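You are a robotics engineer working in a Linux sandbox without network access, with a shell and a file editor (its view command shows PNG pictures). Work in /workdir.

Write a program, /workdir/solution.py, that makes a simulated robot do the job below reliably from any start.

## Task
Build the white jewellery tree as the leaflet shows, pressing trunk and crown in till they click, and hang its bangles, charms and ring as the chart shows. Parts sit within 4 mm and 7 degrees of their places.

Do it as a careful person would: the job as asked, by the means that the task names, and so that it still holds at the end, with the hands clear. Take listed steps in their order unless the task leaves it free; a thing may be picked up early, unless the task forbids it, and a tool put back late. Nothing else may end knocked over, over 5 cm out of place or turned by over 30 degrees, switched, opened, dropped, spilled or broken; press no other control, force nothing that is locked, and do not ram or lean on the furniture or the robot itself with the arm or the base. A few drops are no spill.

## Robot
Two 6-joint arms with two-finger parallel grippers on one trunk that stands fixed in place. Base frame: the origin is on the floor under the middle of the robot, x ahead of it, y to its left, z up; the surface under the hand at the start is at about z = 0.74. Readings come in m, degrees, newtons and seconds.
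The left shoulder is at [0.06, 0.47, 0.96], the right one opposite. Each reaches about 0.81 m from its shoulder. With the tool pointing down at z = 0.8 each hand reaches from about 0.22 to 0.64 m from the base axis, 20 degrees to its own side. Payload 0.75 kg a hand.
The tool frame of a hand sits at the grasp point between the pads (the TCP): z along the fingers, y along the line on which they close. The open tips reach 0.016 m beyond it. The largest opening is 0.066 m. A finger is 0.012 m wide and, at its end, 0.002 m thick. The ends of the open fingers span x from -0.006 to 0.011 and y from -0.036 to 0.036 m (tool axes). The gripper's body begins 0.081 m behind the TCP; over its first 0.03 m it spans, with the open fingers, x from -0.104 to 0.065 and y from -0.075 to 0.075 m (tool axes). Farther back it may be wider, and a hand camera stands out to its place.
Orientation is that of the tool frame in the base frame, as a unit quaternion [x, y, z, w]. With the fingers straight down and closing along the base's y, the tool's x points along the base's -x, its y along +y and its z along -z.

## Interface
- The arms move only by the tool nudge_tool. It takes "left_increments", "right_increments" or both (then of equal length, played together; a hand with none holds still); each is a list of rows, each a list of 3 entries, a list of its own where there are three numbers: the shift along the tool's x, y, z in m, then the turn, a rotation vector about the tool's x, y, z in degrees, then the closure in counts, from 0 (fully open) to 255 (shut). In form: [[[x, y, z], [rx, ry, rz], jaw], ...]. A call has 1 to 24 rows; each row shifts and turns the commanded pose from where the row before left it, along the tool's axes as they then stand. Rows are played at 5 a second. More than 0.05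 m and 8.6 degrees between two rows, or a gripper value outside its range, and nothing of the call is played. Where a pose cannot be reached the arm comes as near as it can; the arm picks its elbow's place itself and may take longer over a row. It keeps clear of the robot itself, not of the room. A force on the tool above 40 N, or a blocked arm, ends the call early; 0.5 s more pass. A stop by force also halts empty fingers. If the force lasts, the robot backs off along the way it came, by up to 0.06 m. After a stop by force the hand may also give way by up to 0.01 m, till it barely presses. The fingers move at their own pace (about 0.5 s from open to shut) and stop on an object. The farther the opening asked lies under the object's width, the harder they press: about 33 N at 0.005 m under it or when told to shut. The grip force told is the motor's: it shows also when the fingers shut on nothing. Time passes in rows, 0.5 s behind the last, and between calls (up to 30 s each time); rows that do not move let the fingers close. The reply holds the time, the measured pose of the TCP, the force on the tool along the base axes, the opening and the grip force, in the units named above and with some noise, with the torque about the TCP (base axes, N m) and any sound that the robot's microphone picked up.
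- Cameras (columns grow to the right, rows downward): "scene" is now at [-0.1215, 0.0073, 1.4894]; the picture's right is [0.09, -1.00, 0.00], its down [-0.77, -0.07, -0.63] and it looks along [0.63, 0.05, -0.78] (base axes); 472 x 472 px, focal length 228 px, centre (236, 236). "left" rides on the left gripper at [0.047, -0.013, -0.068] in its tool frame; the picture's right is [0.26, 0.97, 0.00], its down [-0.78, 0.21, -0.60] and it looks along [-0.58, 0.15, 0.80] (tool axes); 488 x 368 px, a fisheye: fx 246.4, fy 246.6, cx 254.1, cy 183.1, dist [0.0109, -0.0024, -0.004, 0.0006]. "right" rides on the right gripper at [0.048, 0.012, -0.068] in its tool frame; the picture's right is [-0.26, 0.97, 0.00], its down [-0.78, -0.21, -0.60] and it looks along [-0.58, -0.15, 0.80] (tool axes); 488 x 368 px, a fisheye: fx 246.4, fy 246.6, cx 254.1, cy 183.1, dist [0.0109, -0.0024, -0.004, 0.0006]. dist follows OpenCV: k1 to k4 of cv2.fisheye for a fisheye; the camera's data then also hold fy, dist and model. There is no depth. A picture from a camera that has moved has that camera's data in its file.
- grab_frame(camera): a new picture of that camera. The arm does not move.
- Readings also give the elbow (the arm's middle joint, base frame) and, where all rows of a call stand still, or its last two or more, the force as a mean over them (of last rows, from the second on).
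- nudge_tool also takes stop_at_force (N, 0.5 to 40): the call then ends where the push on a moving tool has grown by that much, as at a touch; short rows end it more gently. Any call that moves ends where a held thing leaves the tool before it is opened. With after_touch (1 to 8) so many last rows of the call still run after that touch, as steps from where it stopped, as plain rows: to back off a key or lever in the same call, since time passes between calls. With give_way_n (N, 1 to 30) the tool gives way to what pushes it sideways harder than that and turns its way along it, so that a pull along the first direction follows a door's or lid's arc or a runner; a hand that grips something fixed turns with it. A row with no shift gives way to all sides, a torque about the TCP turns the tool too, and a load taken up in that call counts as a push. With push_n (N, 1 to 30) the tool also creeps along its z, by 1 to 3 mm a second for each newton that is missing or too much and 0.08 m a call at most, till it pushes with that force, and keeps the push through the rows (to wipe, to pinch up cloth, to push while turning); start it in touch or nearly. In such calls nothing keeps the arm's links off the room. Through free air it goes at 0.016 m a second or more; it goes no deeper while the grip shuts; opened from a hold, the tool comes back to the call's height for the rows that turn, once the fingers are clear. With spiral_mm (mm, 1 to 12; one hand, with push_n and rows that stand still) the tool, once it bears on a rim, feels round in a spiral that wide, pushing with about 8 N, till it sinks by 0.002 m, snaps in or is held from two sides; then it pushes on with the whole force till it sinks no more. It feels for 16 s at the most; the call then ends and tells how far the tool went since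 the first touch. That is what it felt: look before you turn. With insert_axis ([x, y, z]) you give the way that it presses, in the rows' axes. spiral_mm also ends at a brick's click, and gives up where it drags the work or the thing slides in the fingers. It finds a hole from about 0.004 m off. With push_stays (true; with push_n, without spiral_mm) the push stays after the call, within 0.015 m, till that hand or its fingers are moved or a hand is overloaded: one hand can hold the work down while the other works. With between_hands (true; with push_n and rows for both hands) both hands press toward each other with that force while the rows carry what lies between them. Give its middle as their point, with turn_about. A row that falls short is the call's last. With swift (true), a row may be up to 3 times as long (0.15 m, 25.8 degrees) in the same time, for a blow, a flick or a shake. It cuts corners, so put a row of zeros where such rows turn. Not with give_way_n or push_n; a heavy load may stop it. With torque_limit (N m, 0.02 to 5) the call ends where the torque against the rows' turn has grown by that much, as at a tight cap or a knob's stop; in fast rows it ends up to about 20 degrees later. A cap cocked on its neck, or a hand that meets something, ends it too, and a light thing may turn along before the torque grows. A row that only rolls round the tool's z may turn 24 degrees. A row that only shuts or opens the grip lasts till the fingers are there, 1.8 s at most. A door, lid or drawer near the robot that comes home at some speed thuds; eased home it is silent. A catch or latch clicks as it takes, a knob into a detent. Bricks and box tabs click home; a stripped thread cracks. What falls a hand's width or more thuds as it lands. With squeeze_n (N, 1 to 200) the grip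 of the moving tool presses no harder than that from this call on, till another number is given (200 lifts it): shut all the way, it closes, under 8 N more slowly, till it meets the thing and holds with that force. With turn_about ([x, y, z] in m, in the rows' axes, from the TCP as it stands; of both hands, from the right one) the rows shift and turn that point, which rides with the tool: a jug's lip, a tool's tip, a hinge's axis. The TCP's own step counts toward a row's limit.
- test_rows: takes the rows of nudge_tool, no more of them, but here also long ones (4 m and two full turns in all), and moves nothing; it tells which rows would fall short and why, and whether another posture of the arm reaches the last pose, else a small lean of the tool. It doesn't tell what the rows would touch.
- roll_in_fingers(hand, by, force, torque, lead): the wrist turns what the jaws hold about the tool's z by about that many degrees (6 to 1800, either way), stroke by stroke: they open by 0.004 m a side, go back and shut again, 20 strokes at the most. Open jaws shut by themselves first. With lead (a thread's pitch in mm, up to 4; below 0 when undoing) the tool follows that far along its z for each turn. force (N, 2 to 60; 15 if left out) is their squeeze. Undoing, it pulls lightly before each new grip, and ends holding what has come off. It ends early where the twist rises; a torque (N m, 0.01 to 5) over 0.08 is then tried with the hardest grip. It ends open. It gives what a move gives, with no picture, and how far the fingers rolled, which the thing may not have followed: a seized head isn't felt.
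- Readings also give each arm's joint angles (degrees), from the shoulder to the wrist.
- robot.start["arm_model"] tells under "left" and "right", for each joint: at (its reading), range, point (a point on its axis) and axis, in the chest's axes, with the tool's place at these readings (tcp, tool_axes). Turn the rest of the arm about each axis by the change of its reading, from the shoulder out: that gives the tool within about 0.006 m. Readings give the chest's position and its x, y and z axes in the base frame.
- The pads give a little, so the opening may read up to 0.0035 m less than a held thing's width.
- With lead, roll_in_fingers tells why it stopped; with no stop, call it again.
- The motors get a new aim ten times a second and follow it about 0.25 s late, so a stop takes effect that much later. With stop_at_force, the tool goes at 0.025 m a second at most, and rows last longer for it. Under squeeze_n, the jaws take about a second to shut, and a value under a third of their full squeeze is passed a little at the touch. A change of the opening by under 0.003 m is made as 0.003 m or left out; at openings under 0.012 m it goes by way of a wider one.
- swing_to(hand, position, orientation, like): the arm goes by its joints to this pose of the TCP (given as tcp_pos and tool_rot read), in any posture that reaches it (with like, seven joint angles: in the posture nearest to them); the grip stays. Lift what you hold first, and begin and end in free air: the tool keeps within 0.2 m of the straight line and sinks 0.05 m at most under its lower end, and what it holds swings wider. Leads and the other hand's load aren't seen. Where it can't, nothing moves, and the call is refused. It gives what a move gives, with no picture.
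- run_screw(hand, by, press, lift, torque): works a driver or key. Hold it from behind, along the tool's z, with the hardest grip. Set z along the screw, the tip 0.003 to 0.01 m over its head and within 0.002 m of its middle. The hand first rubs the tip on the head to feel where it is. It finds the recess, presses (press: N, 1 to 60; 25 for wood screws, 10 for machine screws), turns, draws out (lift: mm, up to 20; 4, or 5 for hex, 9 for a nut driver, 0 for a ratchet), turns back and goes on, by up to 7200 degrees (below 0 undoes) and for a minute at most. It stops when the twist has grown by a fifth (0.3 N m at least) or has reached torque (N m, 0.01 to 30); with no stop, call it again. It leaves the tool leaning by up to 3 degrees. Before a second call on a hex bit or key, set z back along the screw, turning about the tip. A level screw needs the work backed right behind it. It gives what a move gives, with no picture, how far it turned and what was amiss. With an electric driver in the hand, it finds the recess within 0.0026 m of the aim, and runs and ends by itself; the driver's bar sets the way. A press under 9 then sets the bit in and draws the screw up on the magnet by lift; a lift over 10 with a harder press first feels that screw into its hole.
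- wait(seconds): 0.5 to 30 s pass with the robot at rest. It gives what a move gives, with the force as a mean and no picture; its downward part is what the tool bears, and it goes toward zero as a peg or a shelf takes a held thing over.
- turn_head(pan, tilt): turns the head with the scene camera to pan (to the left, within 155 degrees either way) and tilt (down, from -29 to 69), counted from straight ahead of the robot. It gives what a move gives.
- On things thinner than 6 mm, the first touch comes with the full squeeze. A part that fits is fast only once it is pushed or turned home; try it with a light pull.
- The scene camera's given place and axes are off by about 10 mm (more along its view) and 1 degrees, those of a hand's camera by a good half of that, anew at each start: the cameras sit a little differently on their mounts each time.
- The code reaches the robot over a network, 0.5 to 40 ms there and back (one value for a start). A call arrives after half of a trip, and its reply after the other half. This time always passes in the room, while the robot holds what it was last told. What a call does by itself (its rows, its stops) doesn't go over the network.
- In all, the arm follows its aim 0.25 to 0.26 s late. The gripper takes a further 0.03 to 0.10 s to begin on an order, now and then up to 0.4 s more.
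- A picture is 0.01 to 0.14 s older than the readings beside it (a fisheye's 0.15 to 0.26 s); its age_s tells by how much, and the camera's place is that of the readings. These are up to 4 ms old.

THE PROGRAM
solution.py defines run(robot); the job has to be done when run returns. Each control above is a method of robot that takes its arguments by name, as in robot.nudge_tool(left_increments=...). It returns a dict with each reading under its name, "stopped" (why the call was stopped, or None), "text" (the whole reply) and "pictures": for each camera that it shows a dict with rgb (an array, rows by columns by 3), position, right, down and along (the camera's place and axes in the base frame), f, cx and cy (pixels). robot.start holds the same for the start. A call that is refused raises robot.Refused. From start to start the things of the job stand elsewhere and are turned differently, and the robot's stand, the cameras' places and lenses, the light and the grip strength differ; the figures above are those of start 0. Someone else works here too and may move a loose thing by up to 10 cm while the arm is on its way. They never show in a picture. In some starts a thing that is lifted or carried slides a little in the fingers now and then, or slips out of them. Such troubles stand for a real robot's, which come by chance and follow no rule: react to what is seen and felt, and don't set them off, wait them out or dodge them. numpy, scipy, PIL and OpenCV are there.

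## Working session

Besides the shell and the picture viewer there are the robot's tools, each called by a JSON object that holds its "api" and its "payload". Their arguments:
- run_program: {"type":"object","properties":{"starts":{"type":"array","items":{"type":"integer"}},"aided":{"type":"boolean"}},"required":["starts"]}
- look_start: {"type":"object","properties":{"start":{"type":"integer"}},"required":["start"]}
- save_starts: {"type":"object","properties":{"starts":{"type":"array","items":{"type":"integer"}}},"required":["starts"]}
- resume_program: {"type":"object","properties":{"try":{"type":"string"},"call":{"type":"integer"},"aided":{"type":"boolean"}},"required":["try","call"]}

Start 0 reads:
clock: 0.0
left_tcp_pos: [0.3618, 0.2979, 1.0066]
left_tool_rot: [0.0, 1.0, 0.003, -0.003]
left_contact_force: [-0.5, 0.1, -1.3]
left_ft_torque: [-0.02, 0.01, -0.02]
left_opening: 0.066
left_grip_force: 0.1
left_joint angles: [29.7, -1.0, 0.0, 101.5, 0.0, 80.0, 29.7]
left_elbow: [0.1069, 0.4431, 1.2609]
right_tcp_pos: [0.3486, -0.0615, 1.0037]
right_tool_rot: [-0.001, 1.0, -0.006, -0.004]
right_contact_force: [0.6, -0.1, 0.7]
right_ft_torque: [0.02, -0.04, -0.02]
right_opening: 0.066
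right_grip_force: 0.0
right_joint angles: [54.8, 30.4, 0.0, 56.7, 0.0, 93.7, 54.6]
right_elbow: [0.177, -0.3039, 1.189]
chest position: [0.0001, 0.0001, 0.9598]
chest axes: [[1.0, 0.0004, 0.0], [-0.0004, 1.0, 0.0], [0.0, 0.0, 1.0]]
head pan, tilt: [4.9, 50.8]
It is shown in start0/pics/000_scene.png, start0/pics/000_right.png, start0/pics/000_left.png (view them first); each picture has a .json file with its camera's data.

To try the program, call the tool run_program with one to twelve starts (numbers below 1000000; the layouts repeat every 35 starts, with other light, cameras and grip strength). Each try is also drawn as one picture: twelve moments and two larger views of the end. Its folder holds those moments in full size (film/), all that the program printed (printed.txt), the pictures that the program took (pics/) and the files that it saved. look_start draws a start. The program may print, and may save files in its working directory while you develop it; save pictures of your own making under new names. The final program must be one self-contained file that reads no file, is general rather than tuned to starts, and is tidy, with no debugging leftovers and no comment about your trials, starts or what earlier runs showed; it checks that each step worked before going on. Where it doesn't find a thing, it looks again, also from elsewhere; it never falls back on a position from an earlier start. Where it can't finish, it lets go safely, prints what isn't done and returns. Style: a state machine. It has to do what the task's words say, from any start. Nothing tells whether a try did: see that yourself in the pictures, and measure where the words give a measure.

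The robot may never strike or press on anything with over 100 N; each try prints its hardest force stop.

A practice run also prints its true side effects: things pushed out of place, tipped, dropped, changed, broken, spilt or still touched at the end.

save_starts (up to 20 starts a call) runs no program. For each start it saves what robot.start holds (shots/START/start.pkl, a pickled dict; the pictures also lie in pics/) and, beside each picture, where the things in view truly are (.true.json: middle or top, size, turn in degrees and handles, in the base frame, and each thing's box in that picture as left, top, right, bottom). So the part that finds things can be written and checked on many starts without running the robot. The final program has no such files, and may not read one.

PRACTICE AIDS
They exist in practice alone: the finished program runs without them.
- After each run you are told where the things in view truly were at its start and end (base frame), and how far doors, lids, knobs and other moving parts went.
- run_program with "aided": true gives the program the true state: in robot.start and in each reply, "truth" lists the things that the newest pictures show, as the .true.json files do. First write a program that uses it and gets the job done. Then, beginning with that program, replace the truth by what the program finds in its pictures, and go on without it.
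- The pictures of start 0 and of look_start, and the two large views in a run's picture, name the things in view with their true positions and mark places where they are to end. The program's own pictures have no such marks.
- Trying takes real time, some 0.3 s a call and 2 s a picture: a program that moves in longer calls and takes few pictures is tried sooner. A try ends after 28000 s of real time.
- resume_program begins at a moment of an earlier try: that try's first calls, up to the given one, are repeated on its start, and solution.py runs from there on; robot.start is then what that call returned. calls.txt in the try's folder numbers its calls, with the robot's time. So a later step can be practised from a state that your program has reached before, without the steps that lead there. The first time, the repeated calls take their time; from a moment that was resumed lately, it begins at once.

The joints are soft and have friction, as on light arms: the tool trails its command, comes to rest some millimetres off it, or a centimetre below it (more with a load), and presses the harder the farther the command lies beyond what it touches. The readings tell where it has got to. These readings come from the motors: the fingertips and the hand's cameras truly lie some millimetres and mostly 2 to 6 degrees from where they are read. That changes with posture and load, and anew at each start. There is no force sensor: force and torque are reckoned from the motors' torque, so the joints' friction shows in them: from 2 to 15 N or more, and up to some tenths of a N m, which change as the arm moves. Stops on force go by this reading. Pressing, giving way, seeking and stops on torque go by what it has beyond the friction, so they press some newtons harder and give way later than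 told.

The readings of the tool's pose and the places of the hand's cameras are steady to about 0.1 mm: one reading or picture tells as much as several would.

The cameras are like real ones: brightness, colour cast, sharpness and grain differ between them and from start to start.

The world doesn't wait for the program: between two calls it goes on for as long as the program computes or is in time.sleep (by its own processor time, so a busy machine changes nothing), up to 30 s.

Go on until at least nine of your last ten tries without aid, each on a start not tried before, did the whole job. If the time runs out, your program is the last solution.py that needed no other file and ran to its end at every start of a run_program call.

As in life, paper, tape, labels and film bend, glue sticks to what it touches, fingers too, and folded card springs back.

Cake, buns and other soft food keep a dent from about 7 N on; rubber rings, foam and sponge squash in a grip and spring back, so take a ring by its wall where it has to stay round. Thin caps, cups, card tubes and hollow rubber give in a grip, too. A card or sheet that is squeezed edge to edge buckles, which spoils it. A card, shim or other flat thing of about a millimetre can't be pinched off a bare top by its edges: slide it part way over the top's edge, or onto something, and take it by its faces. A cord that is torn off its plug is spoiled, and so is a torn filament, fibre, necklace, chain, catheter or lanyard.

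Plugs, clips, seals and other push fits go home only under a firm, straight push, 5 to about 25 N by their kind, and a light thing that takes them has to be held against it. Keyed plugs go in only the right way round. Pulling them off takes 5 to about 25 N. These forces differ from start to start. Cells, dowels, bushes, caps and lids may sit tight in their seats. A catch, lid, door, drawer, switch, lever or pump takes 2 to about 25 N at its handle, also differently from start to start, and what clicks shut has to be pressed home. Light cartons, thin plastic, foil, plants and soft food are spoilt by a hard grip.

```bash
cd /workdir; ls -laR . | head -50; cat start0/pics/*.json; nproc; free -g; python3 -c "import sys,cv2,numpy,scipy;print(sys.version,cv2.__version__,numpy.__version__,scipy.__version__)"
```

```text
.:
total 16
drwxr-xr-x  4 agent agent 4096 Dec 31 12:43 .
drwxr-xr-x 22 root  root  4096 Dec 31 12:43 ..
drwxr-xr-x  2 agent agent 4096 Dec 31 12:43 pics
drwxr-xr-x  3 agent agent 4096 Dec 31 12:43 start0

./pics:
total 8
drwxr-xr-x 2 agent agent 4096 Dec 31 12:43 .
drwxr-xr-x 4 agent agent 4096 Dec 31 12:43 ..

./start0:
total 12
drwxr-xr-x 3 agent agent 4096 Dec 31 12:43 .
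drwxr-xr-x 4 agent agent 4096 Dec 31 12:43 ..
drwxr-xr-x 2 agent agent 4096 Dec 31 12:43 pics

./start0/pics:
total 848
drwxr-xr-x 2 agent agent   4096 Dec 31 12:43 .
drwxr-xr-x 3 agent agent   4096 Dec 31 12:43 ..
-rw-r--r-- 1 agent agent    272 Jan  1  1970 000_left.json
-rw-r--r-- 1 agent agent 256547 Jan  1  1970 000_left.png
-rw-r--r-- 1 agent agent    277 Jan  1  1970 000_right.json
-rw-r--r-- 1 agent agent 242644 Jan  1  1970 000_right.png
-rw-r--r-- 1 agent agent    198 Jan  1  1970 000_scene.json
-rw-r--r-- 1 agent agent 340130 Jan  1  1970 000_scene.png
{"position": [0.3144, 0.285, 1.074], "right": [-0.2572, 0.9663, 0.0064], "down": [0.7787, 0.2033, 0.5936], "along": [0.5724, 0.1576, -0.8047], "f": 246.4, "cx": 254.1, "cy": 183.1, "fy": 246.6, "dist": [0.0109, -0.0024, -0.004, 0.0006], "model": "fisheye", "age_s": 0.197}{"position": [0.3014, -0.0479, 1.0716], "right": [0.2532, 0.9673, -0.0131], "down": [0.7803, -0.1962, 0.5938], "along": [0.5719, -0.1605, -0.8045], "f": 246.4, "cx": 254.1, "cy": 183.1, "fy": 246.6, "dist": [0.0109, -0.0024, -0.004, 0.0006], "model": "fisheye", "age_s": 0.248}{"position": [-0.1215, 0.0073, 1.4894], "right": [0.0854, -0.9963, 0.0], "down": [-0.7722, -0.0662, -0.6319], "along": [0.6296, 0.054, -0.7751], "f": 228.1, "cx": 236.0, "cy": 236.0, "age_s": 0.019}2
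               total        used        free      shared  buff/cache   available
Mem:               3           0           3           0           0           3
Swap:              0           0           0
3.13.15 (main, Aug  5 2026, 12:25:43) [GCC 15.3.0] 4.12.0 2.3.5 1.16.1
```

View /workdir/start0/pics/000_scene.png

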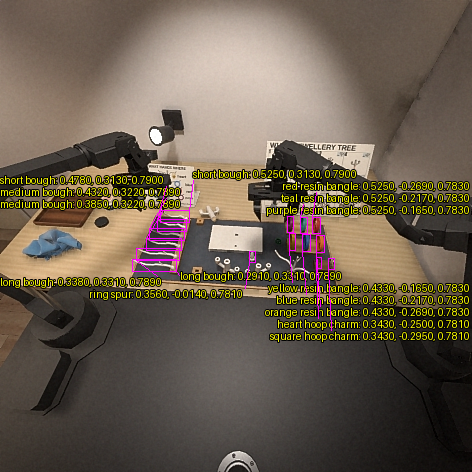

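View /workdir/start0/pics/000_right.png

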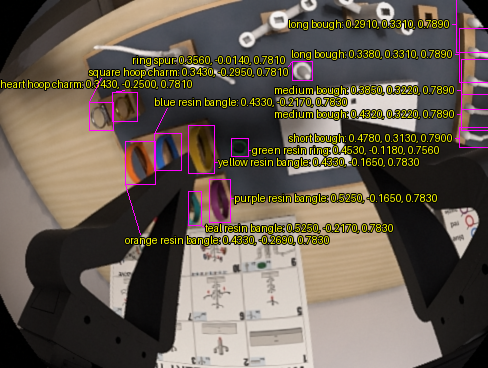

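View /workdir/start0/pics/000_left.png

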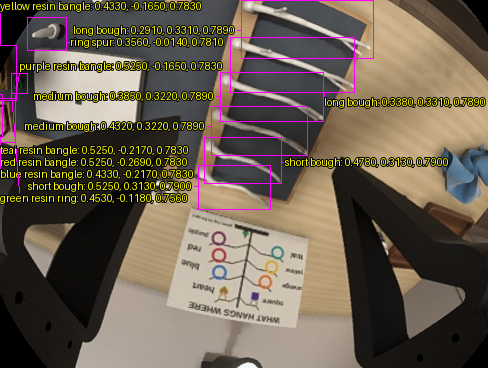

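{"api": "save_starts", "payload": {"starts": [0,1,2,3,4,5,6,7,8,9,10,11,12,13,14,15,16,17,18,19]}}

```text
shots/0: start.pkl, pics/000_scene.true.json, pics/000_right.true.json, pics/000_left.true.json
shots/1: start.pkl, pics/000_scene.true.json, pics/000_right.true.json, pics/000_left.true.json
shots/2: start.pkl, pics/000_scene.true.json, pics/000_right.true.json, pics/000_left.true.json
shots/3: start.pkl, pics/000_scene.true.json, pics/000_right.true.json, pics/000_left.true.json
shots/4: start.pkl, pics/000_scene.true.json, pics/000_right.true.json, pics/000_left.true.json
shots/5: start.pkl, pics/000_scene.true.json, pics/000_right.true.json, pics/000_left.true.json
shots/6: start.pkl, pics/000_scene.true.json, pics/000_right.true.json, pics/000_left.true.json
shots/7: start.pkl, pics/000_scene.true.json, pics/000_right.true.json, pics/000_left.true.json
shots/8: start.pkl, pics/000_scene.true.json, pics/000_right.true.json, pics/000_left.true.json
shots/9: start.pkl, pics/000_scene.true.json, pics/000_right.true.json, pics/000_left.true.json
shots/10: start.pkl, pics/000_scene.true.json, pics/000_right.true.json, pics/000_left.true.json
shots/11: start.pkl, pics/000_scene.true.json, pics/000_right.true.json, pics/000_left.true.json
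shots/12: start.pkl, pics/000_scene.true.json, pics/000_right.true.json, pics/000_left.true.json
shots/13: start.pkl, pics/000_scene.true.json, pics/000_right.true.json, pics/000_left.true.json
shots/14: start.pkl, pics/000_scene.true.json, pics/000_right.true.json, pics/000_left.true.json
shots/15: start.pkl, pics/000_scene.true.json, pics/000_right.true.json, pics/000_left.true.json
shots/16: start.pkl, pics/000_scene.true.json, pics/000_right.true.json, pics/000_left.true.json
shots/17: start.pkl, pics/000_scene.true.json, pics/000_right.true.json, pics/000_left.true.json
shots/18: start.pkl, pics/000_scene.true.json, pics/000_right.true.json, pics/000_left.true.json
shots/19: start.pkl, pics/000_scene.true.json, pics/000_right.true.json, pics/000_left.true.json
```

{"api": "look_start", "payload": {"start": 1}}

```text
clock: 0.0
left_tcp_pos: [0.3213, 0.2681, 1.0803]
left_tool_rot: [0.0, 1.0, 0.004, -0.004]
left_contact_force: [-0.8, 0.4, -0.7]
left_ft_torque: [0.01, 0.01, 0.03]
left_opening: 0.0659
left_grip_force: 0.1
left_joint angles: [37.7, -5.1, 0.0, 92.0, 0.0, 93.7, 37.6]
left_elbow: [0.0859, 0.4501, 1.264]
right_tcp_pos: [0.3412, -0.0955, 1.042]
right_tool_rot: [-0.001, 1.0, -0.005, -0.003]
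right_contact_force: [-0.5, -0.6, 0.1]
right_ft_torque: [0.06, -0.02, -0.01]
right_opening: 0.0659
right_grip_force: 0.0
right_joint angles: [53.1, 23.1, 0.0, 61.3, 0.0, 96.4, 53.0]
right_elbow: [0.1641, -0.3318, 1.2119]
chest position: [0.0002, -0.0002, 0.9601]
chest axes: [[1.0, 0.0, 0.0], [0.0, 1.0, 0.0], [0.0, 0.0, 1.0]]
head pan, tilt: [3.3, 57.4]
pictures: runs/002_start1/pics/000_scene.png, runs/002_start1/pics/000_right.png, runs/002_start1/pics/000_left.png
```

```bash
cd /workdir; ls -R shots/0 runs; for f in shots/0/pics/*.true.json; do echo $f; cat $f; echo; done; python3 -c "
import pickle
d=pickle.load(open('shots/0/start.pkl','rb'))
for k,v in d.items():
    if k!='pictures': print(k,':',v)
    else:
        for c,p in v.items(): print(c,{a:(b if a!='rgb' else b.shape) for a,b in p.items()})
"
```

```text
runs:
002_start1

runs/002_start1:
pics

runs/002_start1/pics:
000_left.json
000_left.png
000_right.json
000_right.png
000_scene.json
000_scene.png

shots/0:
pics
start.pkl

shots/0/pics:
000_left.json
000_left.png
000_left.true.json
000_right.json
000_right.png
000_right.true.json
000_scene.json
000_scene.png
000_scene.true.json
shots/0/pics/000_left.true.json
{"time_s": 0.0, "things": [{"name": "long bough", "centre": [0.291, 0.331, 0.789], "size": [0.144, 0.018, 0.08], "yaw": 90.0, "tilt": 4, "foot_top_z": [0.744, 0.833], "box": [241, 0, 373, 58]}, {"name": "purple resin bangle", "centre": [0.525, -0.165, 0.783], "size": [0.065, 0.065, 0.012], "yaw": 0.0, "tilt": 90, "foot_top_z": [0.745, 0.821], "box": [-15, 98, 15, 142]}, {"name": "long bough", "centre": [0.338, 0.331, 0.789], "size": [0.144, 0.018, 0.08], "yaw": 90.0, "tilt": 4, "foot_top_z": [0.744, 0.833], "box": [230, 37, 354, 92]}, {"name": "teal resin bangle", "centre": [0.525, -0.217, 0.783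], "size": [0.065, 0.065, 0.012], "yaw": 0.0, "tilt": 90, "foot_top_z": [0.745, 0.821], "box": [-24, 94, 2, 137]}, {"name": "medium bough", "centre": [0.385, 0.322, 0.789], "size": [0.126, 0.018, 0.08], "yaw": 90.0, "tilt": 4, "foot_top_z": [0.745, 0.833], "box": [220, 72, 323, 121]}, {"name": "red resin bangle", "centre": [0.525, -0.269, 0.783], "size": [0.065, 0.065, 0.012], "yaw": 0.0, "tilt": 90, "foot_top_z": [0.745, 0.821], "box": [-23, 96, -10, 130]}, {"name": "medium bough", "centre": [0.432, 0.322, 0.789], "size": [0.126, 0.018, 0.08], "yaw": 90.0, "tilt": 4, "foot_top_z": [0.745, 0.833], "box": [211, 106, 307, 155]}, {"name": "yellow resin bangle", "centre": [0.433, -0.165, 0.783], "size": [0.065, 0.065, 0.012], "yaw": 0.0, "tilt": 90, "foot_top_z": [0.745, 0.821], "box": [-18, 45, 16, 100]}, {"name": "short bough", "centre": [0.478, 0.313, 0.79], "size": [0.107, 0.016, 0.08], "yaw": 90.0, "tilt": 4, "foot_top_z": [0.746, 0.833], "box": [204, 137, 281, 183]}, {"name": "blue resin bangle", "centre": [0.433, -0.217, 0.783], "size": [0.065, 0.065, 0.012], "yaw": 0.0, "tilt": 90, "foot_top_z": [0.745, 0.821], "box": [-16, 60, -2, 91]}, {"name": "short bough", "centre": [0.525, 0.313, 0.79], "size": [0.107, 0.016, 0.08], "yaw": 90.0, "tilt": 4, "foot_top_z": [0.746, 0.833], "box": [198, 165, 270, 209]}, {"name": "orange resin bangle", "centre": [0.433, -0.269, 0.783], "size": [0.065, 0.065, 0.012], "yaw": 0.0, "tilt": 90, "foot_top_z": [0.745, 0.821]}, {"name": "heart hoop charm", "centre": [0.343, -0.25, 0.781], "size": [0.032, 0.06, 0.004], "yaw": 0.0, "tilt": 90, "foot_top_z": [0.751, 0.811]}, {"name": "square hoop charm", "centre": [0.343, -0.295, 0.781], "size": [0.032, 0.06, 0.004], "yaw": 0.0, "tilt": 90, "foot_top_z": [0.751, 0.811]}, {"name": "ring spur", "centre":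 [0.356, -0.014, 0.781], "size": [0.024, 0.024, 0.061], "yaw": 59.0, "tilt": 0, "foot_top_z": [0.751, 0.812], "box": [27, 17, 66, 50]}, {"name": "green resin ring", "centre": [0.453, -0.118, 0.756], "size": [0.025, 0.025, 0.01], "yaw": 67.0, "tilt": 0, "foot_top_z": [0.751, 0.761], "box": [11, 73, 27, 93]}]}
shots/0/pics/000_right.true.json
{"time_s": 0.0, "things": [{"name": "long bough", "centre": [0.291, 0.331, 0.789], "size": [0.144, 0.018, 0.08], "yaw": 90.0, "tilt": 4, "foot_top_z": [0.744, 0.833], "box": [456, -2, 513, 52]}, {"name": "purple resin bangle", "centre": [0.525, -0.165, 0.783], "size": [0.065, 0.065, 0.012], "yaw": 0.0, "tilt": 90, "foot_top_z": [0.745, 0.821], "box": [209, 179, 230, 222]}, {"name": "long bough", "centre": [0.338, 0.331, 0.789], "size": [0.144, 0.018, 0.08], "yaw": 90.0, "tilt": 4, "foot_top_z": [0.744, 0.833], "box": [459, 28, 522, 82]}, {"name": "teal resin bangle", "centre": [0.525, -0.217, 0.783], "size": [0.065, 0.065, 0.012], "yaw": 0.0, "tilt": 90, "foot_top_z": [0.745, 0.821], "box": [188, 191, 201, 225]}, {"name": "medium bough", "centre": [0.385, 0.322, 0.789], "size": [0.126, 0.018, 0.08], "yaw": 90.0, "tilt": 4, "foot_top_z": [0.745, 0.833], "box": [461, 59, 528, 109]}, {"name": "red resin bangle", "centre": [0.525, -0.269, 0.783], "size": [0.065, 0.065, 0.012], "yaw": 0.0, "tilt": 90, "foot_top_z": [0.745, 0.821]}, {"name": "medium bough", "centre": [0.432, 0.322, 0.789], "size": [0.126, 0.018, 0.08], "yaw": 90.0, "tilt": 4, "foot_top_z": [0.745, 0.833], "box": [461, 94, 526, 130]}, {"name": "yellow resin bangle", "centre": [0.433, -0.165, 0.783], "size": [0.065, 0.065, 0.012], "yaw": 0.0, "tilt": 90, "foot_top_z": [0.745, 0.821], "box": [188, 125, 214, 173]}, {"name": "short bough", "centre": [0.478, 0.313, 0.79], "size":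 [0.107, 0.016, 0.08], "yaw": 90.0, "tilt": 4, "foot_top_z": [0.746, 0.833], "box": [459, 127, 512, 147]}, {"name": "blue resin bangle", "centre": [0.433, -0.217, 0.783], "size": [0.065, 0.065, 0.012], "yaw": 0.0, "tilt": 90, "foot_top_z": [0.745, 0.821], "box": [154, 133, 181, 170]}, {"name": "short bough", "centre": [0.525, 0.313, 0.79], "size": [0.107, 0.016, 0.08], "yaw": 90.0, "tilt": 4, "foot_top_z": [0.746, 0.833]}, {"name": "orange resin bangle", "centre": [0.433, -0.269, 0.783], "size": [0.065, 0.065, 0.012], "yaw": 0.0, "tilt": 90, "foot_top_z": [0.745, 0.821], "box": [125, 141, 155, 184]}, {"name": "heart hoop charm", "centre": [0.343, -0.25, 0.781], "size": [0.032, 0.06, 0.004], "yaw": 0.0, "tilt": 90, "foot_top_z": [0.751, 0.811], "box": [112, 92, 137, 121]}, {"name": "square hoop charm", "centre": [0.343, -0.295, 0.781], "size": [0.032, 0.06, 0.004], "yaw": 0.0, "tilt": 90, "foot_top_z": [0.751, 0.811], "box": [89, 102, 113, 130]}, {"name": "ring spur", "centre": [0.356, -0.014, 0.781], "size": [0.024, 0.024, 0.061], "yaw": 59.0, "tilt": 0, "foot_top_z": [0.751, 0.812], "box": [292, 61, 312, 80]}, {"name": "green resin ring", "centre": [0.453, -0.118, 0.756], "size": [0.025, 0.025, 0.01], "yaw": 67.0, "tilt": 0, "foot_top_z": [0.751, 0.761], "box": [231, 138, 248, 156]}]}
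shots/0/pics/000_scene.true.json
{"time_s": 0.0, "things": [{"name": "long bough", "centre": [0.291, 0.331, 0.789], "size": [0.144, 0.018, 0.08], "yaw": 90.0, "tilt": 4, "foot_top_z": [0.744, 0.833], "box": [132, 259, 176, 271]}, {"name": "purple resin bangle", "centre": [0.525, -0.165, 0.783], "size": [0.065, 0.065, 0.012], "yaw": 0.0, "tilt": 90, "foot_top_z": [0.745, 0.821], "box": [287, 216, 293, 232]}, {"name": "long bough", "centre": [0.338, 0.331, 0.789], "size": [0.144, 0.018, 0.08], "yaw": 90.0, "tilt": 4, "foot_top_z": [0.744, 0.833], "box": [136, 248, 179, 260]}, {"name": "teal resin bangle", "centre": [0.525, -0.217, 0.783], "size": [0.065, 0.065, 0.012], "yaw": 0.0, "tilt": 90, "foot_top_z": [0.745, 0.821], "box": [300, 217, 307, 233]}, {"name": "medium bough", "centre": [0.385, 0.322, 0.789], "size": [0.126, 0.018, 0.08], "yaw": 90.0, "tilt": 4, "foot_top_z": [0.745, 0.833], "box": [146, 238, 181, 250]}, {"name": "red resin bangle", "centre": [0.525, -0.269, 0.783], "size": [0.065, 0.065, 0.012], "yaw": 0.0, "tilt": 90, "foot_top_z": [0.745, 0.821], "box": [312, 217, 320, 233]}, {"name": "medium bough", "centre": [0.432, 0.322, 0.789], "size": [0.126, 0.018, 0.08], "yaw": 90.0, "tilt": 4, "foot_top_z": [0.745, 0.833], "box": [149, 228, 184, 240]}, {"name": "yellow resin bangle", "centre": [0.433, -0.165, 0.783], "size": [0.065, 0.065, 0.012], "yaw": 0.0, "tilt": 90, "foot_top_z": [0.745, 0.821], "box": [289, 233, 295, 250]}, {"name": "short bough", "centre": [0.478, 0.313, 0.79], "size": [0.107, 0.016, 0.08], "yaw": 90.0, "tilt": 4, "foot_top_z": [0.746, 0.833], "box": [157, 219, 186, 231]}, {"name": "blue resin bangle", "centre": [0.433, -0.217, 0.783], "size": [0.065, 0.065, 0.012], "yaw": 0.0, "tilt": 90, "foot_top_z": [0.745, 0.821], "box": [302, 234, 310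, 251]}, {"name": "short bough", "centre": [0.525, 0.313, 0.79], "size": [0.107, 0.016, 0.08], "yaw": 90.0, "tilt": 4, "foot_top_z": [0.746, 0.833], "box": [160, 210, 189, 222]}, {"name": "orange resin bangle", "centre": [0.433, -0.269, 0.783], "size": [0.065, 0.065, 0.012], "yaw": 0.0, "tilt": 90, "foot_top_z": [0.745, 0.821], "box": [316, 235, 324, 252]}, {"name": "heart hoop charm", "centre": [0.343, -0.25, 0.781], "size": [0.032, 0.06, 0.004], "yaw": 0.0, "tilt": 90, "foot_top_z": [0.751, 0.811], "box": [316, 257, 321, 268]}, {"name": "square hoop charm", "centre": [0.343, -0.295, 0.781], "size": [0.032, 0.06, 0.004], "yaw": 0.0, "tilt": 90, "foot_top_z": [0.751, 0.811], "box": [328, 258, 334, 269]}, {"name": "ring spur", "centre": [0.356, -0.014, 0.781], "size": [0.024, 0.024, 0.061], "yaw": 59.0, "tilt": 0, "foot_top_z": [0.751, 0.812], "box": [249, 251, 255, 262]}, {"name": "green resin ring", "centre": [0.453, -0.118, 0.756], "size": [0.025, 0.025, 0.01], "yaw": 67.0, "tilt": 0, "foot_top_z": [0.751, 0.761]}]}
stopped : None
text : clock: 0.0
left_tcp_pos: [0.3618, 0.2979, 1.0066]
left_tool_rot: [0.0, 1.0, 0.003, -0.003]
left_contact_force: [-0.5, 0.1, -1.3]
left_ft_torque: [-0.02, 0.01, -0.02]
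left_opening: 0.066
left_grip_force: 0.1
left_joint angles: [29.7, -1.0, 0.0, 101.5, 0.0, 80.0, 29.7]
left_elbow: [0.1069, 0.4431, 1.2609]
right_tcp_pos: [0.3486, -0.0615, 1.0037]
right_tool_rot: [-0.001, 1.0, -0.006, -0.004]
right_contact_force: [0.6, -0.1, 0.7]
right_ft_torque: [0.02, -0.04, -0.02]
right_opening: 0.066
right_grip_force: 0.0
right_joint angles: [54.8, 30.4, 0.0, 56.7, 0.0, 93.7, 54.6]
right_elbow: [0.177, -0.3039, 1.189]
chest position: [0.0001, 0.0001, 0.9598]
chest axes: [[1.0, 0.0004, 0.0], [-0.0004, 1.0, 0.0], [0.0, 0.0, 1.0]]
head pan, tilt: [4.9, 50.8]
clock : 0.0
left_tcp_pos : [0.3618, 0.2979, 1.0066]
left_tool_rot : [0.0, 1.0, 0.003, -0.003]
left_contact_force : [-0.5, 0.1, -1.3]
left_ft_torque : [-0.02, 0.01, -0.02]
left_opening : 0.066
left_grip_force : 0.1
left_joint angles : [29.7, -1.0, 0.0, 101.5, 0.0, 80.0, 29.7]
left_elbow : [0.1069, 0.4431, 1.2609]
right_tcp_pos : [0.3486, -0.0615, 1.0037]
right_tool_rot : [-0.001, 1.0, -0.006, -0.004]
right_contact_force : [0.6, -0.1, 0.7]
right_ft_torque : [0.02, -0.04, -0.02]
right_opening : 0.066
right_grip_force : 0.0
right_joint angles : [54.8, 30.4, 0.0, 56.7, 0.0, 93.7, 54.6]
right_elbow : [0.177, -0.3039, 1.189]
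chest position : [0.0001, 0.0001, 0.9598]
chest axes : [[1.0, 0.0004, 0.0], [-0.0004, 1.0, 0.0], [0.0, 0.0, 1.0]]
head pan, tilt : [4.9, 50.8]
scene {'position': array([-0.1215,  0.0073,  1.4894]), 'right': array([ 0.0854, -0.9963,  0.    ]), 'down': array([-0.7722, -0.0662, -0.6319]), 'along': array([ 0.6296,  0.054 , -0.7751]), 'f': 228.1, 'cx': 236.0, 'cy': 236.0, 'age_s': 0.019, 'rgb': (472, 472, 3)}
right {'position': array([ 0.3014, -0.0479,  1.0716]), 'right': array([ 0.2532,  0.9673, -0.0131]), 'down': array([ 0.7803, -0.1962,  0.5938]), 'along': array([ 0.5719, -0.1605, -0.8045]), 'f': 246.4, 'cx': 254.1, 'cy': 183.1, 'fy': 246.6, 'dist': array([ 0.0109, -0.0024, -0.004 ,  0.0006]), 'model': 'fisheye', 'age_s': 0.248, 'rgb': (368, 488, 3)}
left {'position': array([0.3144, 0.285 , 1.074 ]), 'right': array([-0.2572,  0.9663,  0.0064]), 'down': array([0.7787, 0.2033, 0.5936]), 'along': array([ 0.5724,  0.1576, -0.8047]), 'f': 246.4, 'cx': 254.1, 'cy': 183.1, 'fy': 246.6, 'dist': array([ 0.0109, -0.0024, -0.004 ,  0.0006]), 'model': 'fisheye', 'age_s': 0.197, 'rgb': (368, 488, 3)}
arm_model : {'left': {'at': [29.75, -1.0, 0.0, 101.5, -0.05, 80.01, 29.72], 'range': [[-175.0, 175.0], [-104.0, 70.0], [0.0, 0.0], [2.0, 178.0], [-175.0, 175.0], [-105.0, 126.0], [-175.0, 175.0]], 'point': [[0.06, 0.47, -0.048], [0.06, 0.47, 0.0], [0.06, 0.47, 0.0], [0.1072, 0.443, 0.301], [0.2779, 0.3455, 0.2645], [0.3633, 0.2967, 0.2463], [0.3625, 0.2972, 0.1416]], 'axis': [[0.0, 0.0, -1.0], [0.4962, 0.8682, 0.0], [0.0, 0.0, 0.0], [0.4962, 0.8682, 0.0], [-0.8537, 0.4878, 0.1823], [0.4963, 0.8682, 0.0008], [0.0074, -0.0051, 1.0]], 'slides': [False, False, False, False, False, False, False], 'tcp': [0.3619, 0.2977, 0.0466], 'tool_axes': [[-1.0, -0.0002, 0.0066], [-0.0002, 1.0, 0.0052], [-0.0066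, 0.0051, -1.0]]}, 'right': {'at': [54.76, 30.43, 0.0, 56.74, 0.02, 93.67, 54.6], 'range': [[-175.0, 175.0], [-104.0, 70.0], [0.0, 0.0], [2.0, 178.0], [-175.0, 175.0], [-105.0, 126.0], [-175.0, 175.0]], 'point': [[0.06, -0.47, -0.0481], [0.06, -0.47, 0.0], [0.06, -0.47, 0.0], [0.1773, -0.304, 0.2285], [0.2925, -0.1408, 0.2384], [0.3502, -0.0592, 0.2434], [0.3493, -0.0605, 0.1386]], 'axis': [[0.0, 0.0, 1.0], [-0.8168, 0.5769, 0.0], [0.0, 0.0, 0.0], [-0.8168, 0.5769, 0.0], [0.5762, 0.8158, 0.0495], [-0.8168, 0.5769, 0.0003], [-0.0087, -0.0118, -0.9999]], 'slides': [False, False, False, False, False, False, False], 'tcp': [0.3485, -0.0616, 0.0436], 'tool_axes': [[-1.0, -0.0021, 0.0079], [-0.0022, 0.9999, -0.0117], [-0.0079, -0.0118, -0.9999]]}}
```

View /workdir/runs/002_start1/pics/000_scene.png

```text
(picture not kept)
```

```bash
cd /workdir; mkdir -p tmp; cat > tmp/up.py <<'E'
import sys,cv2,numpy as np
# up.py out scale img[:x0,y0,x1,y1] ...
out=sys.argv[1]; s=float(sys.argv[2]); ims=[]
for a in sys.argv[3:]:
    p=a.split(':'); im=cv2.imread(p[0])
    if len(p)>1:
        x0,y0,x1,y1=map(int,p[1].split(',')); im=im[y0:y1,x0:x1]
    ims.append(cv2.resize(im,None,fx=s,fy=s,interpolation=cv2.INTER_CUBIC))
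H=max(i.shape[0] for i in ims);W=max(i.shape[1] for i in ims)
n=len(ims); c=max(1,min(n,int(2000//W)))
r=(n+c-1)//c
M=np.zeros((H*r,W*c,3),np.uint8)
for k,i in enumerate(ims):
    M[(k//c)*H:(k//c)*H+i.shape[0],(k%c)*W:(k%c)*W+i.shape[1]]=i
cv2.imwrite(out,M)
E
python3 tmp/up.py tmp/a.png 5 shots/0/pics/000_scene.png:110,130,390,310
python3 tmp/up.py tmp/b.png 2 shots/0/pics/000_right.png shots/0/pics/000_left.png shots/1/pics/000_right.png shots/1/pics/000_left.png
```

```text
(no output)
```

View /workdir/tmp/a.png

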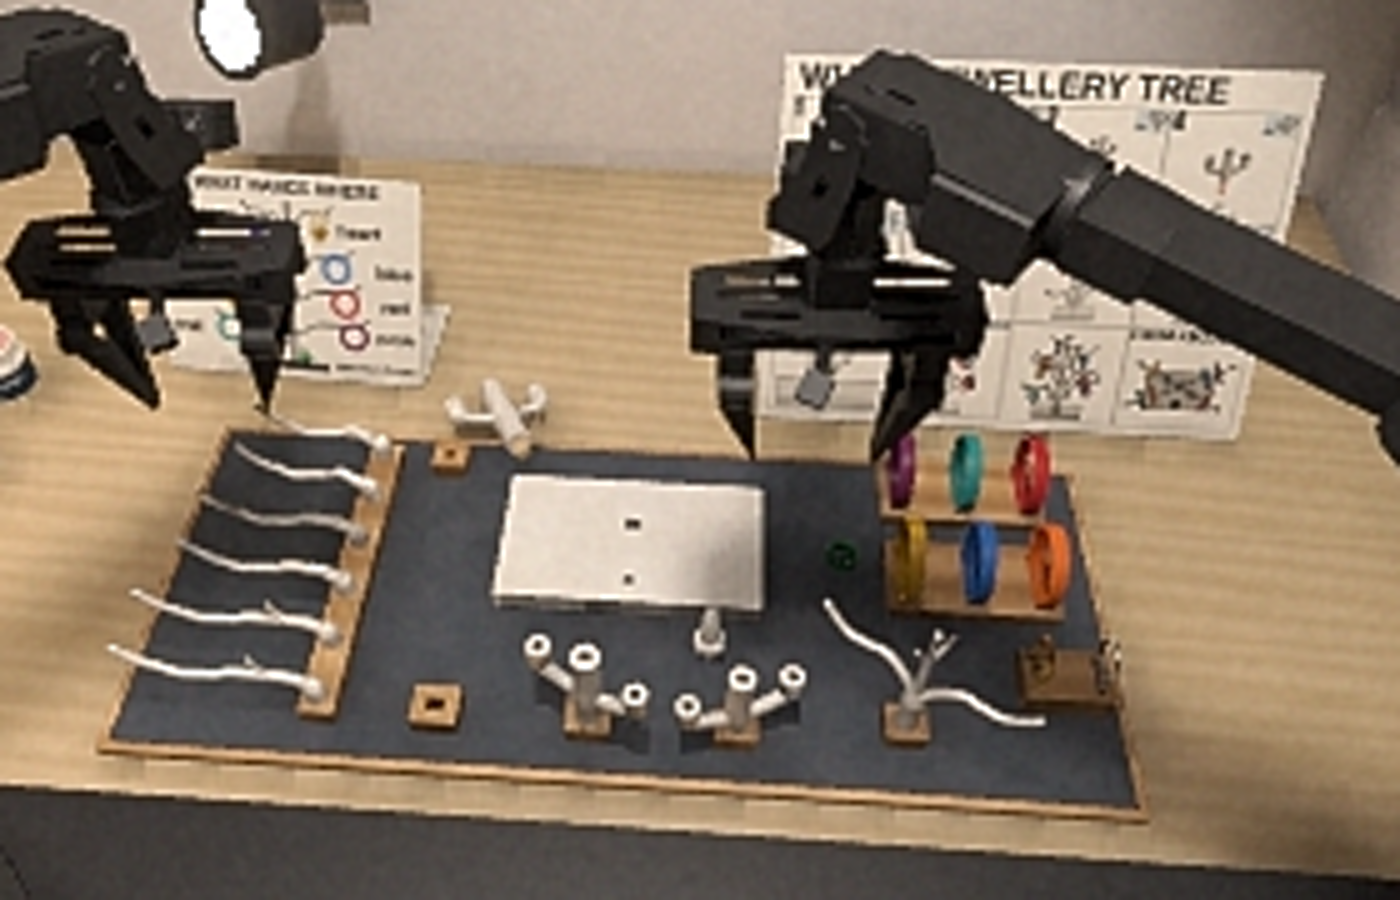

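View /workdir/tmp/b.png

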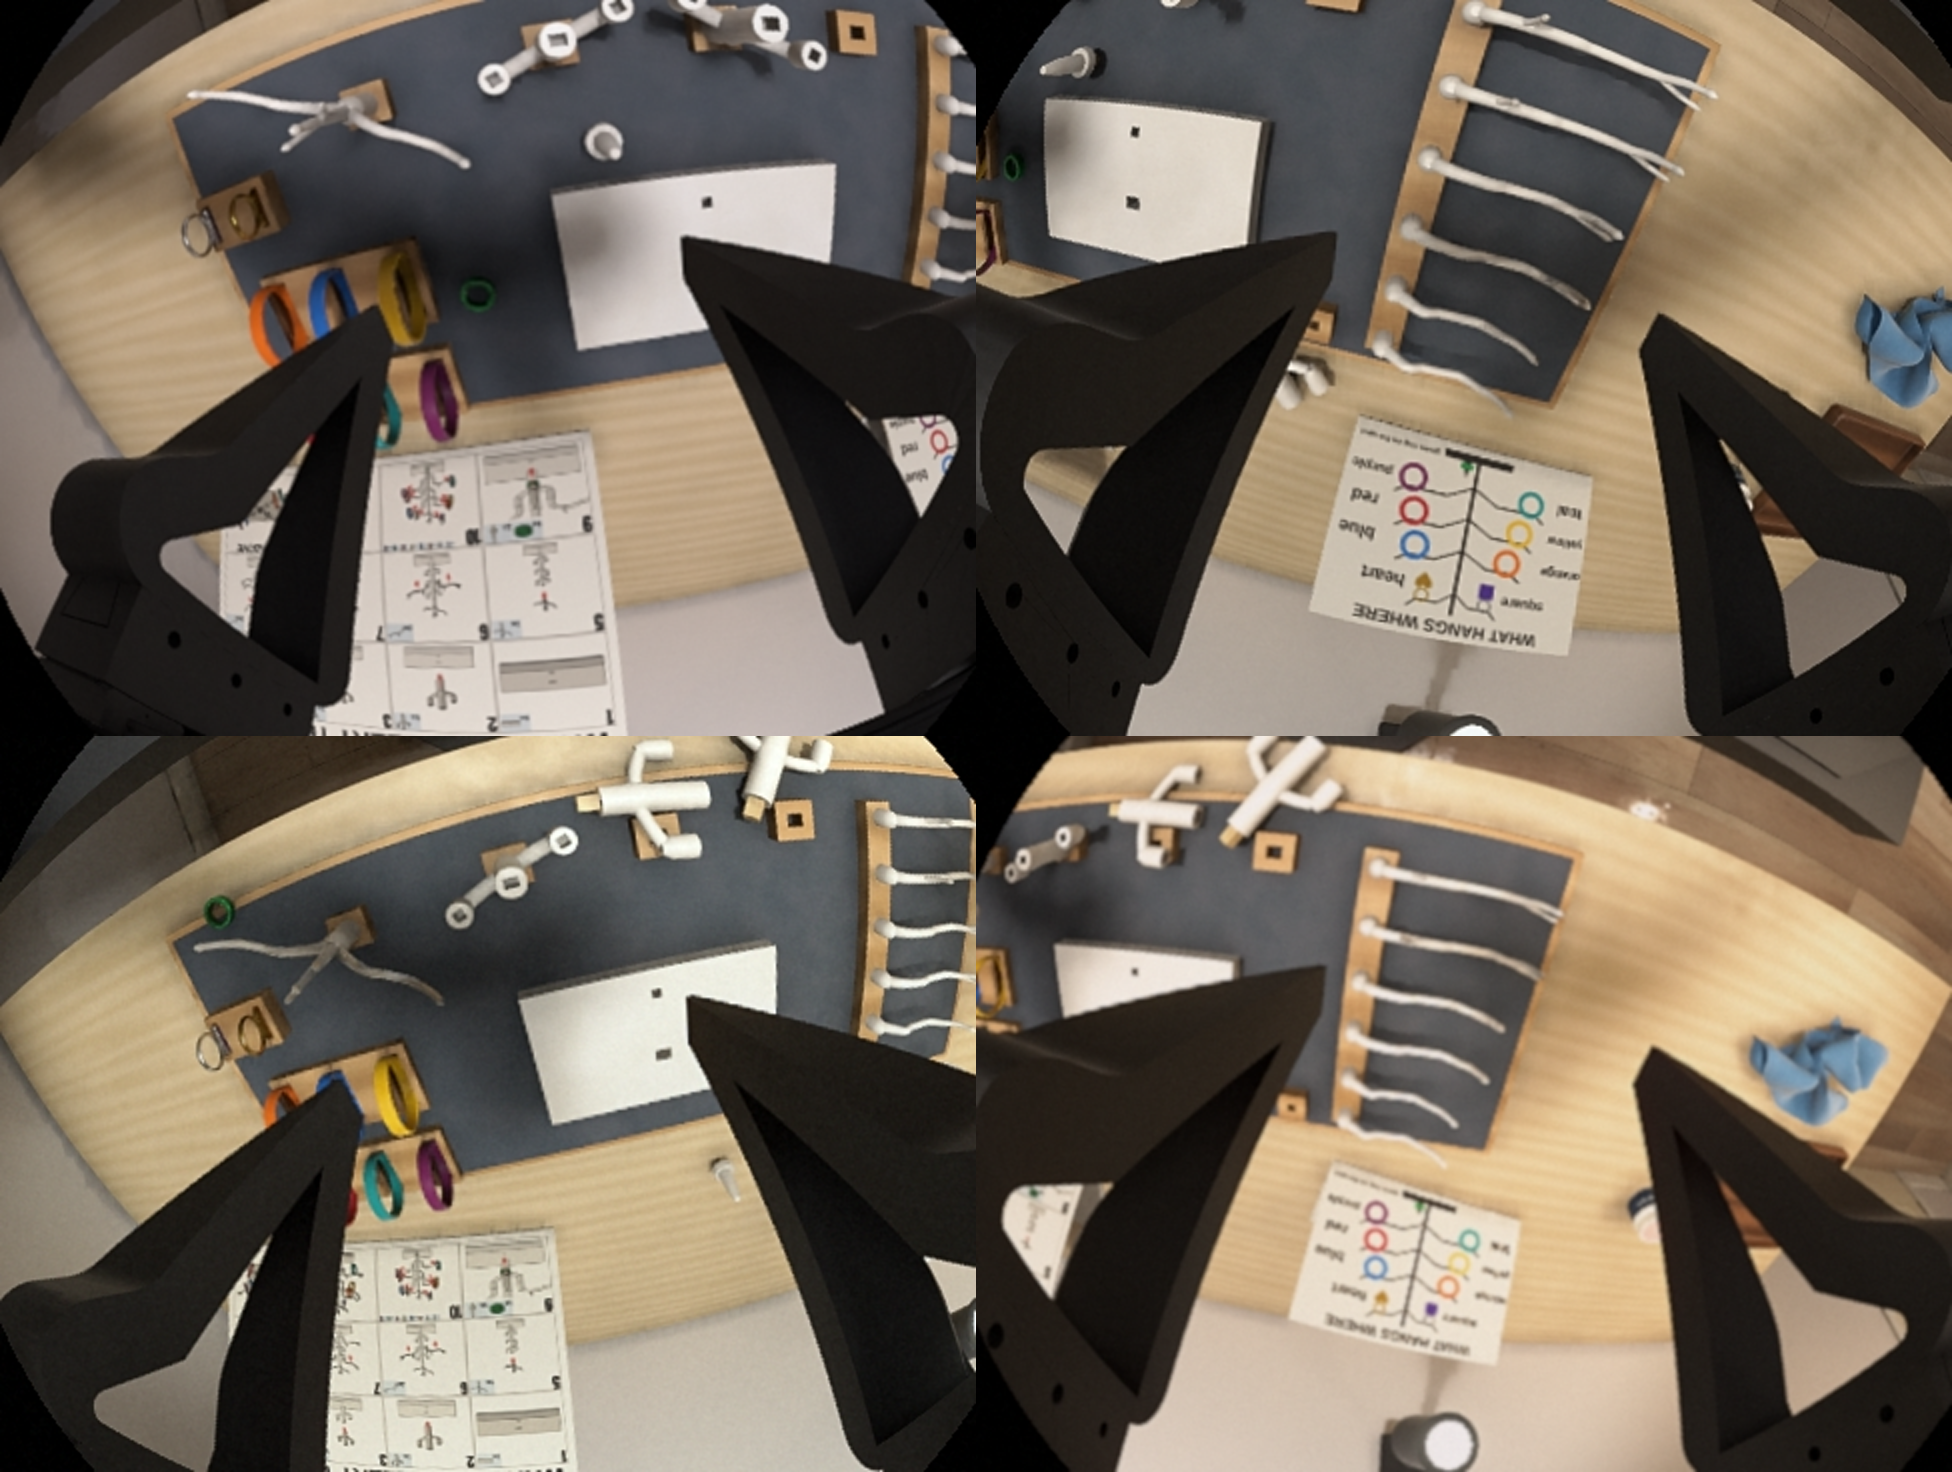

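{"api": "save_starts", "payload": {"starts": [20,21,22,23,24,25,26,27,28,29,30,31,32,33,34,35,36,37,70,71]}}

```text
shots/20: start.pkl, pics/000_scene.true.json, pics/000_right.true.json, pics/000_left.true.json
shots/21: start.pkl, pics/000_scene.true.json, pics/000_right.true.json, pics/000_left.true.json
shots/22: start.pkl, pics/000_scene.true.json, pics/000_right.true.json, pics/000_left.true.json
shots/23: start.pkl, pics/000_scene.true.json, pics/000_right.true.json, pics/000_left.true.json
shots/24: start.pkl, pics/000_scene.true.json, pics/000_right.true.json, pics/000_left.true.json
shots/25: start.pkl, pics/000_scene.true.json, pics/000_right.true.json, pics/000_left.true.json
shots/26: start.pkl, pics/000_scene.true.json, pics/000_right.true.json, pics/000_left.true.json
shots/27: start.pkl, pics/000_scene.true.json, pics/000_right.true.json, pics/000_left.true.json
shots/28: start.pkl, pics/000_scene.true.json, pics/000_right.true.json, pics/000_left.true.json
shots/29: start.pkl, pics/000_scene.true.json, pics/000_right.true.json, pics/000_left.true.json
shots/30: start.pkl, pics/000_scene.true.json, pics/000_right.true.json, pics/000_left.true.json
shots/31: start.pkl, pics/000_scene.true.json, pics/000_right.true.json, pics/000_left.true.json
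shots/32: start.pkl, pics/000_scene.true.json, pics/000_right.true.json, pics/000_left.true.json
shots/33: start.pkl, pics/000_scene.true.json, pics/000_right.true.json, pics/000_left.true.json
shots/34: start.pkl, pics/000_scene.true.json, pics/000_right.true.json, pics/000_left.true.json
shots/35: start.pkl, pics/000_scene.true.json, pics/000_right.true.json, pics/000_left.true.json
shots/36: start.pkl, pics/000_scene.true.json, pics/000_right.true.json, pics/000_left.true.json
shots/37: start.pkl, pics/000_scene.true.json, pics/000_right.true.json, pics/000_left.true.json
shots/70: start.pkl, pics/000_scene.true.json, pics/000_right.true.json, pics/000_left.true.json
shots/71: start.pkl, pics/000_scene.true.json, pics/000_right.true.json, pics/000_left.true.json
```

```bash
cd /workdir; cat > tmp/ortho.py <<'E'
import pickle,numpy as np,cv2,sys
def ortho(p,z=0.75,res=0.0015,x=(0.15,0.8),y=(-0.5,0.5)):
    xs=np.arange(x[1],x[0],-res); ys=np.arange(y[1],y[0],-res)
    X,Y=np.meshgrid(xs,ys,indexing='ij')
    P=np.stack([X,Y,np.full_like(X,z)],-1)-p['position']
    a=P@p['along']; u=P@p['right']/a*p['f']+p['cx']; v=P@p['down']/a*p['f']+p['cy']
    return cv2.remap(p['rgb'][...,::-1].copy(),u.astype('f')-.5,v.astype('f')-.5,cv2.INTER_CUBIC)
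for g in range(0,2):
    ims=[]
    for s in range(g*9,g*9+9):
        d=pickle.load(open(f'shots/{s}/start.pkl','rb'))
        im=ortho(d['pictures']['scene']); cv2.putText(im,str(s),(5,30),0,1,(0,255,255),2); ims.append(im)
    cv2.imwrite(f'tmp/o{g}.png',np.vstack([np.hstack(ims[i*3:i*3+3]) for i in range(3)]))
E
python3 tmp/ortho.py
```

```text
(no output)
```

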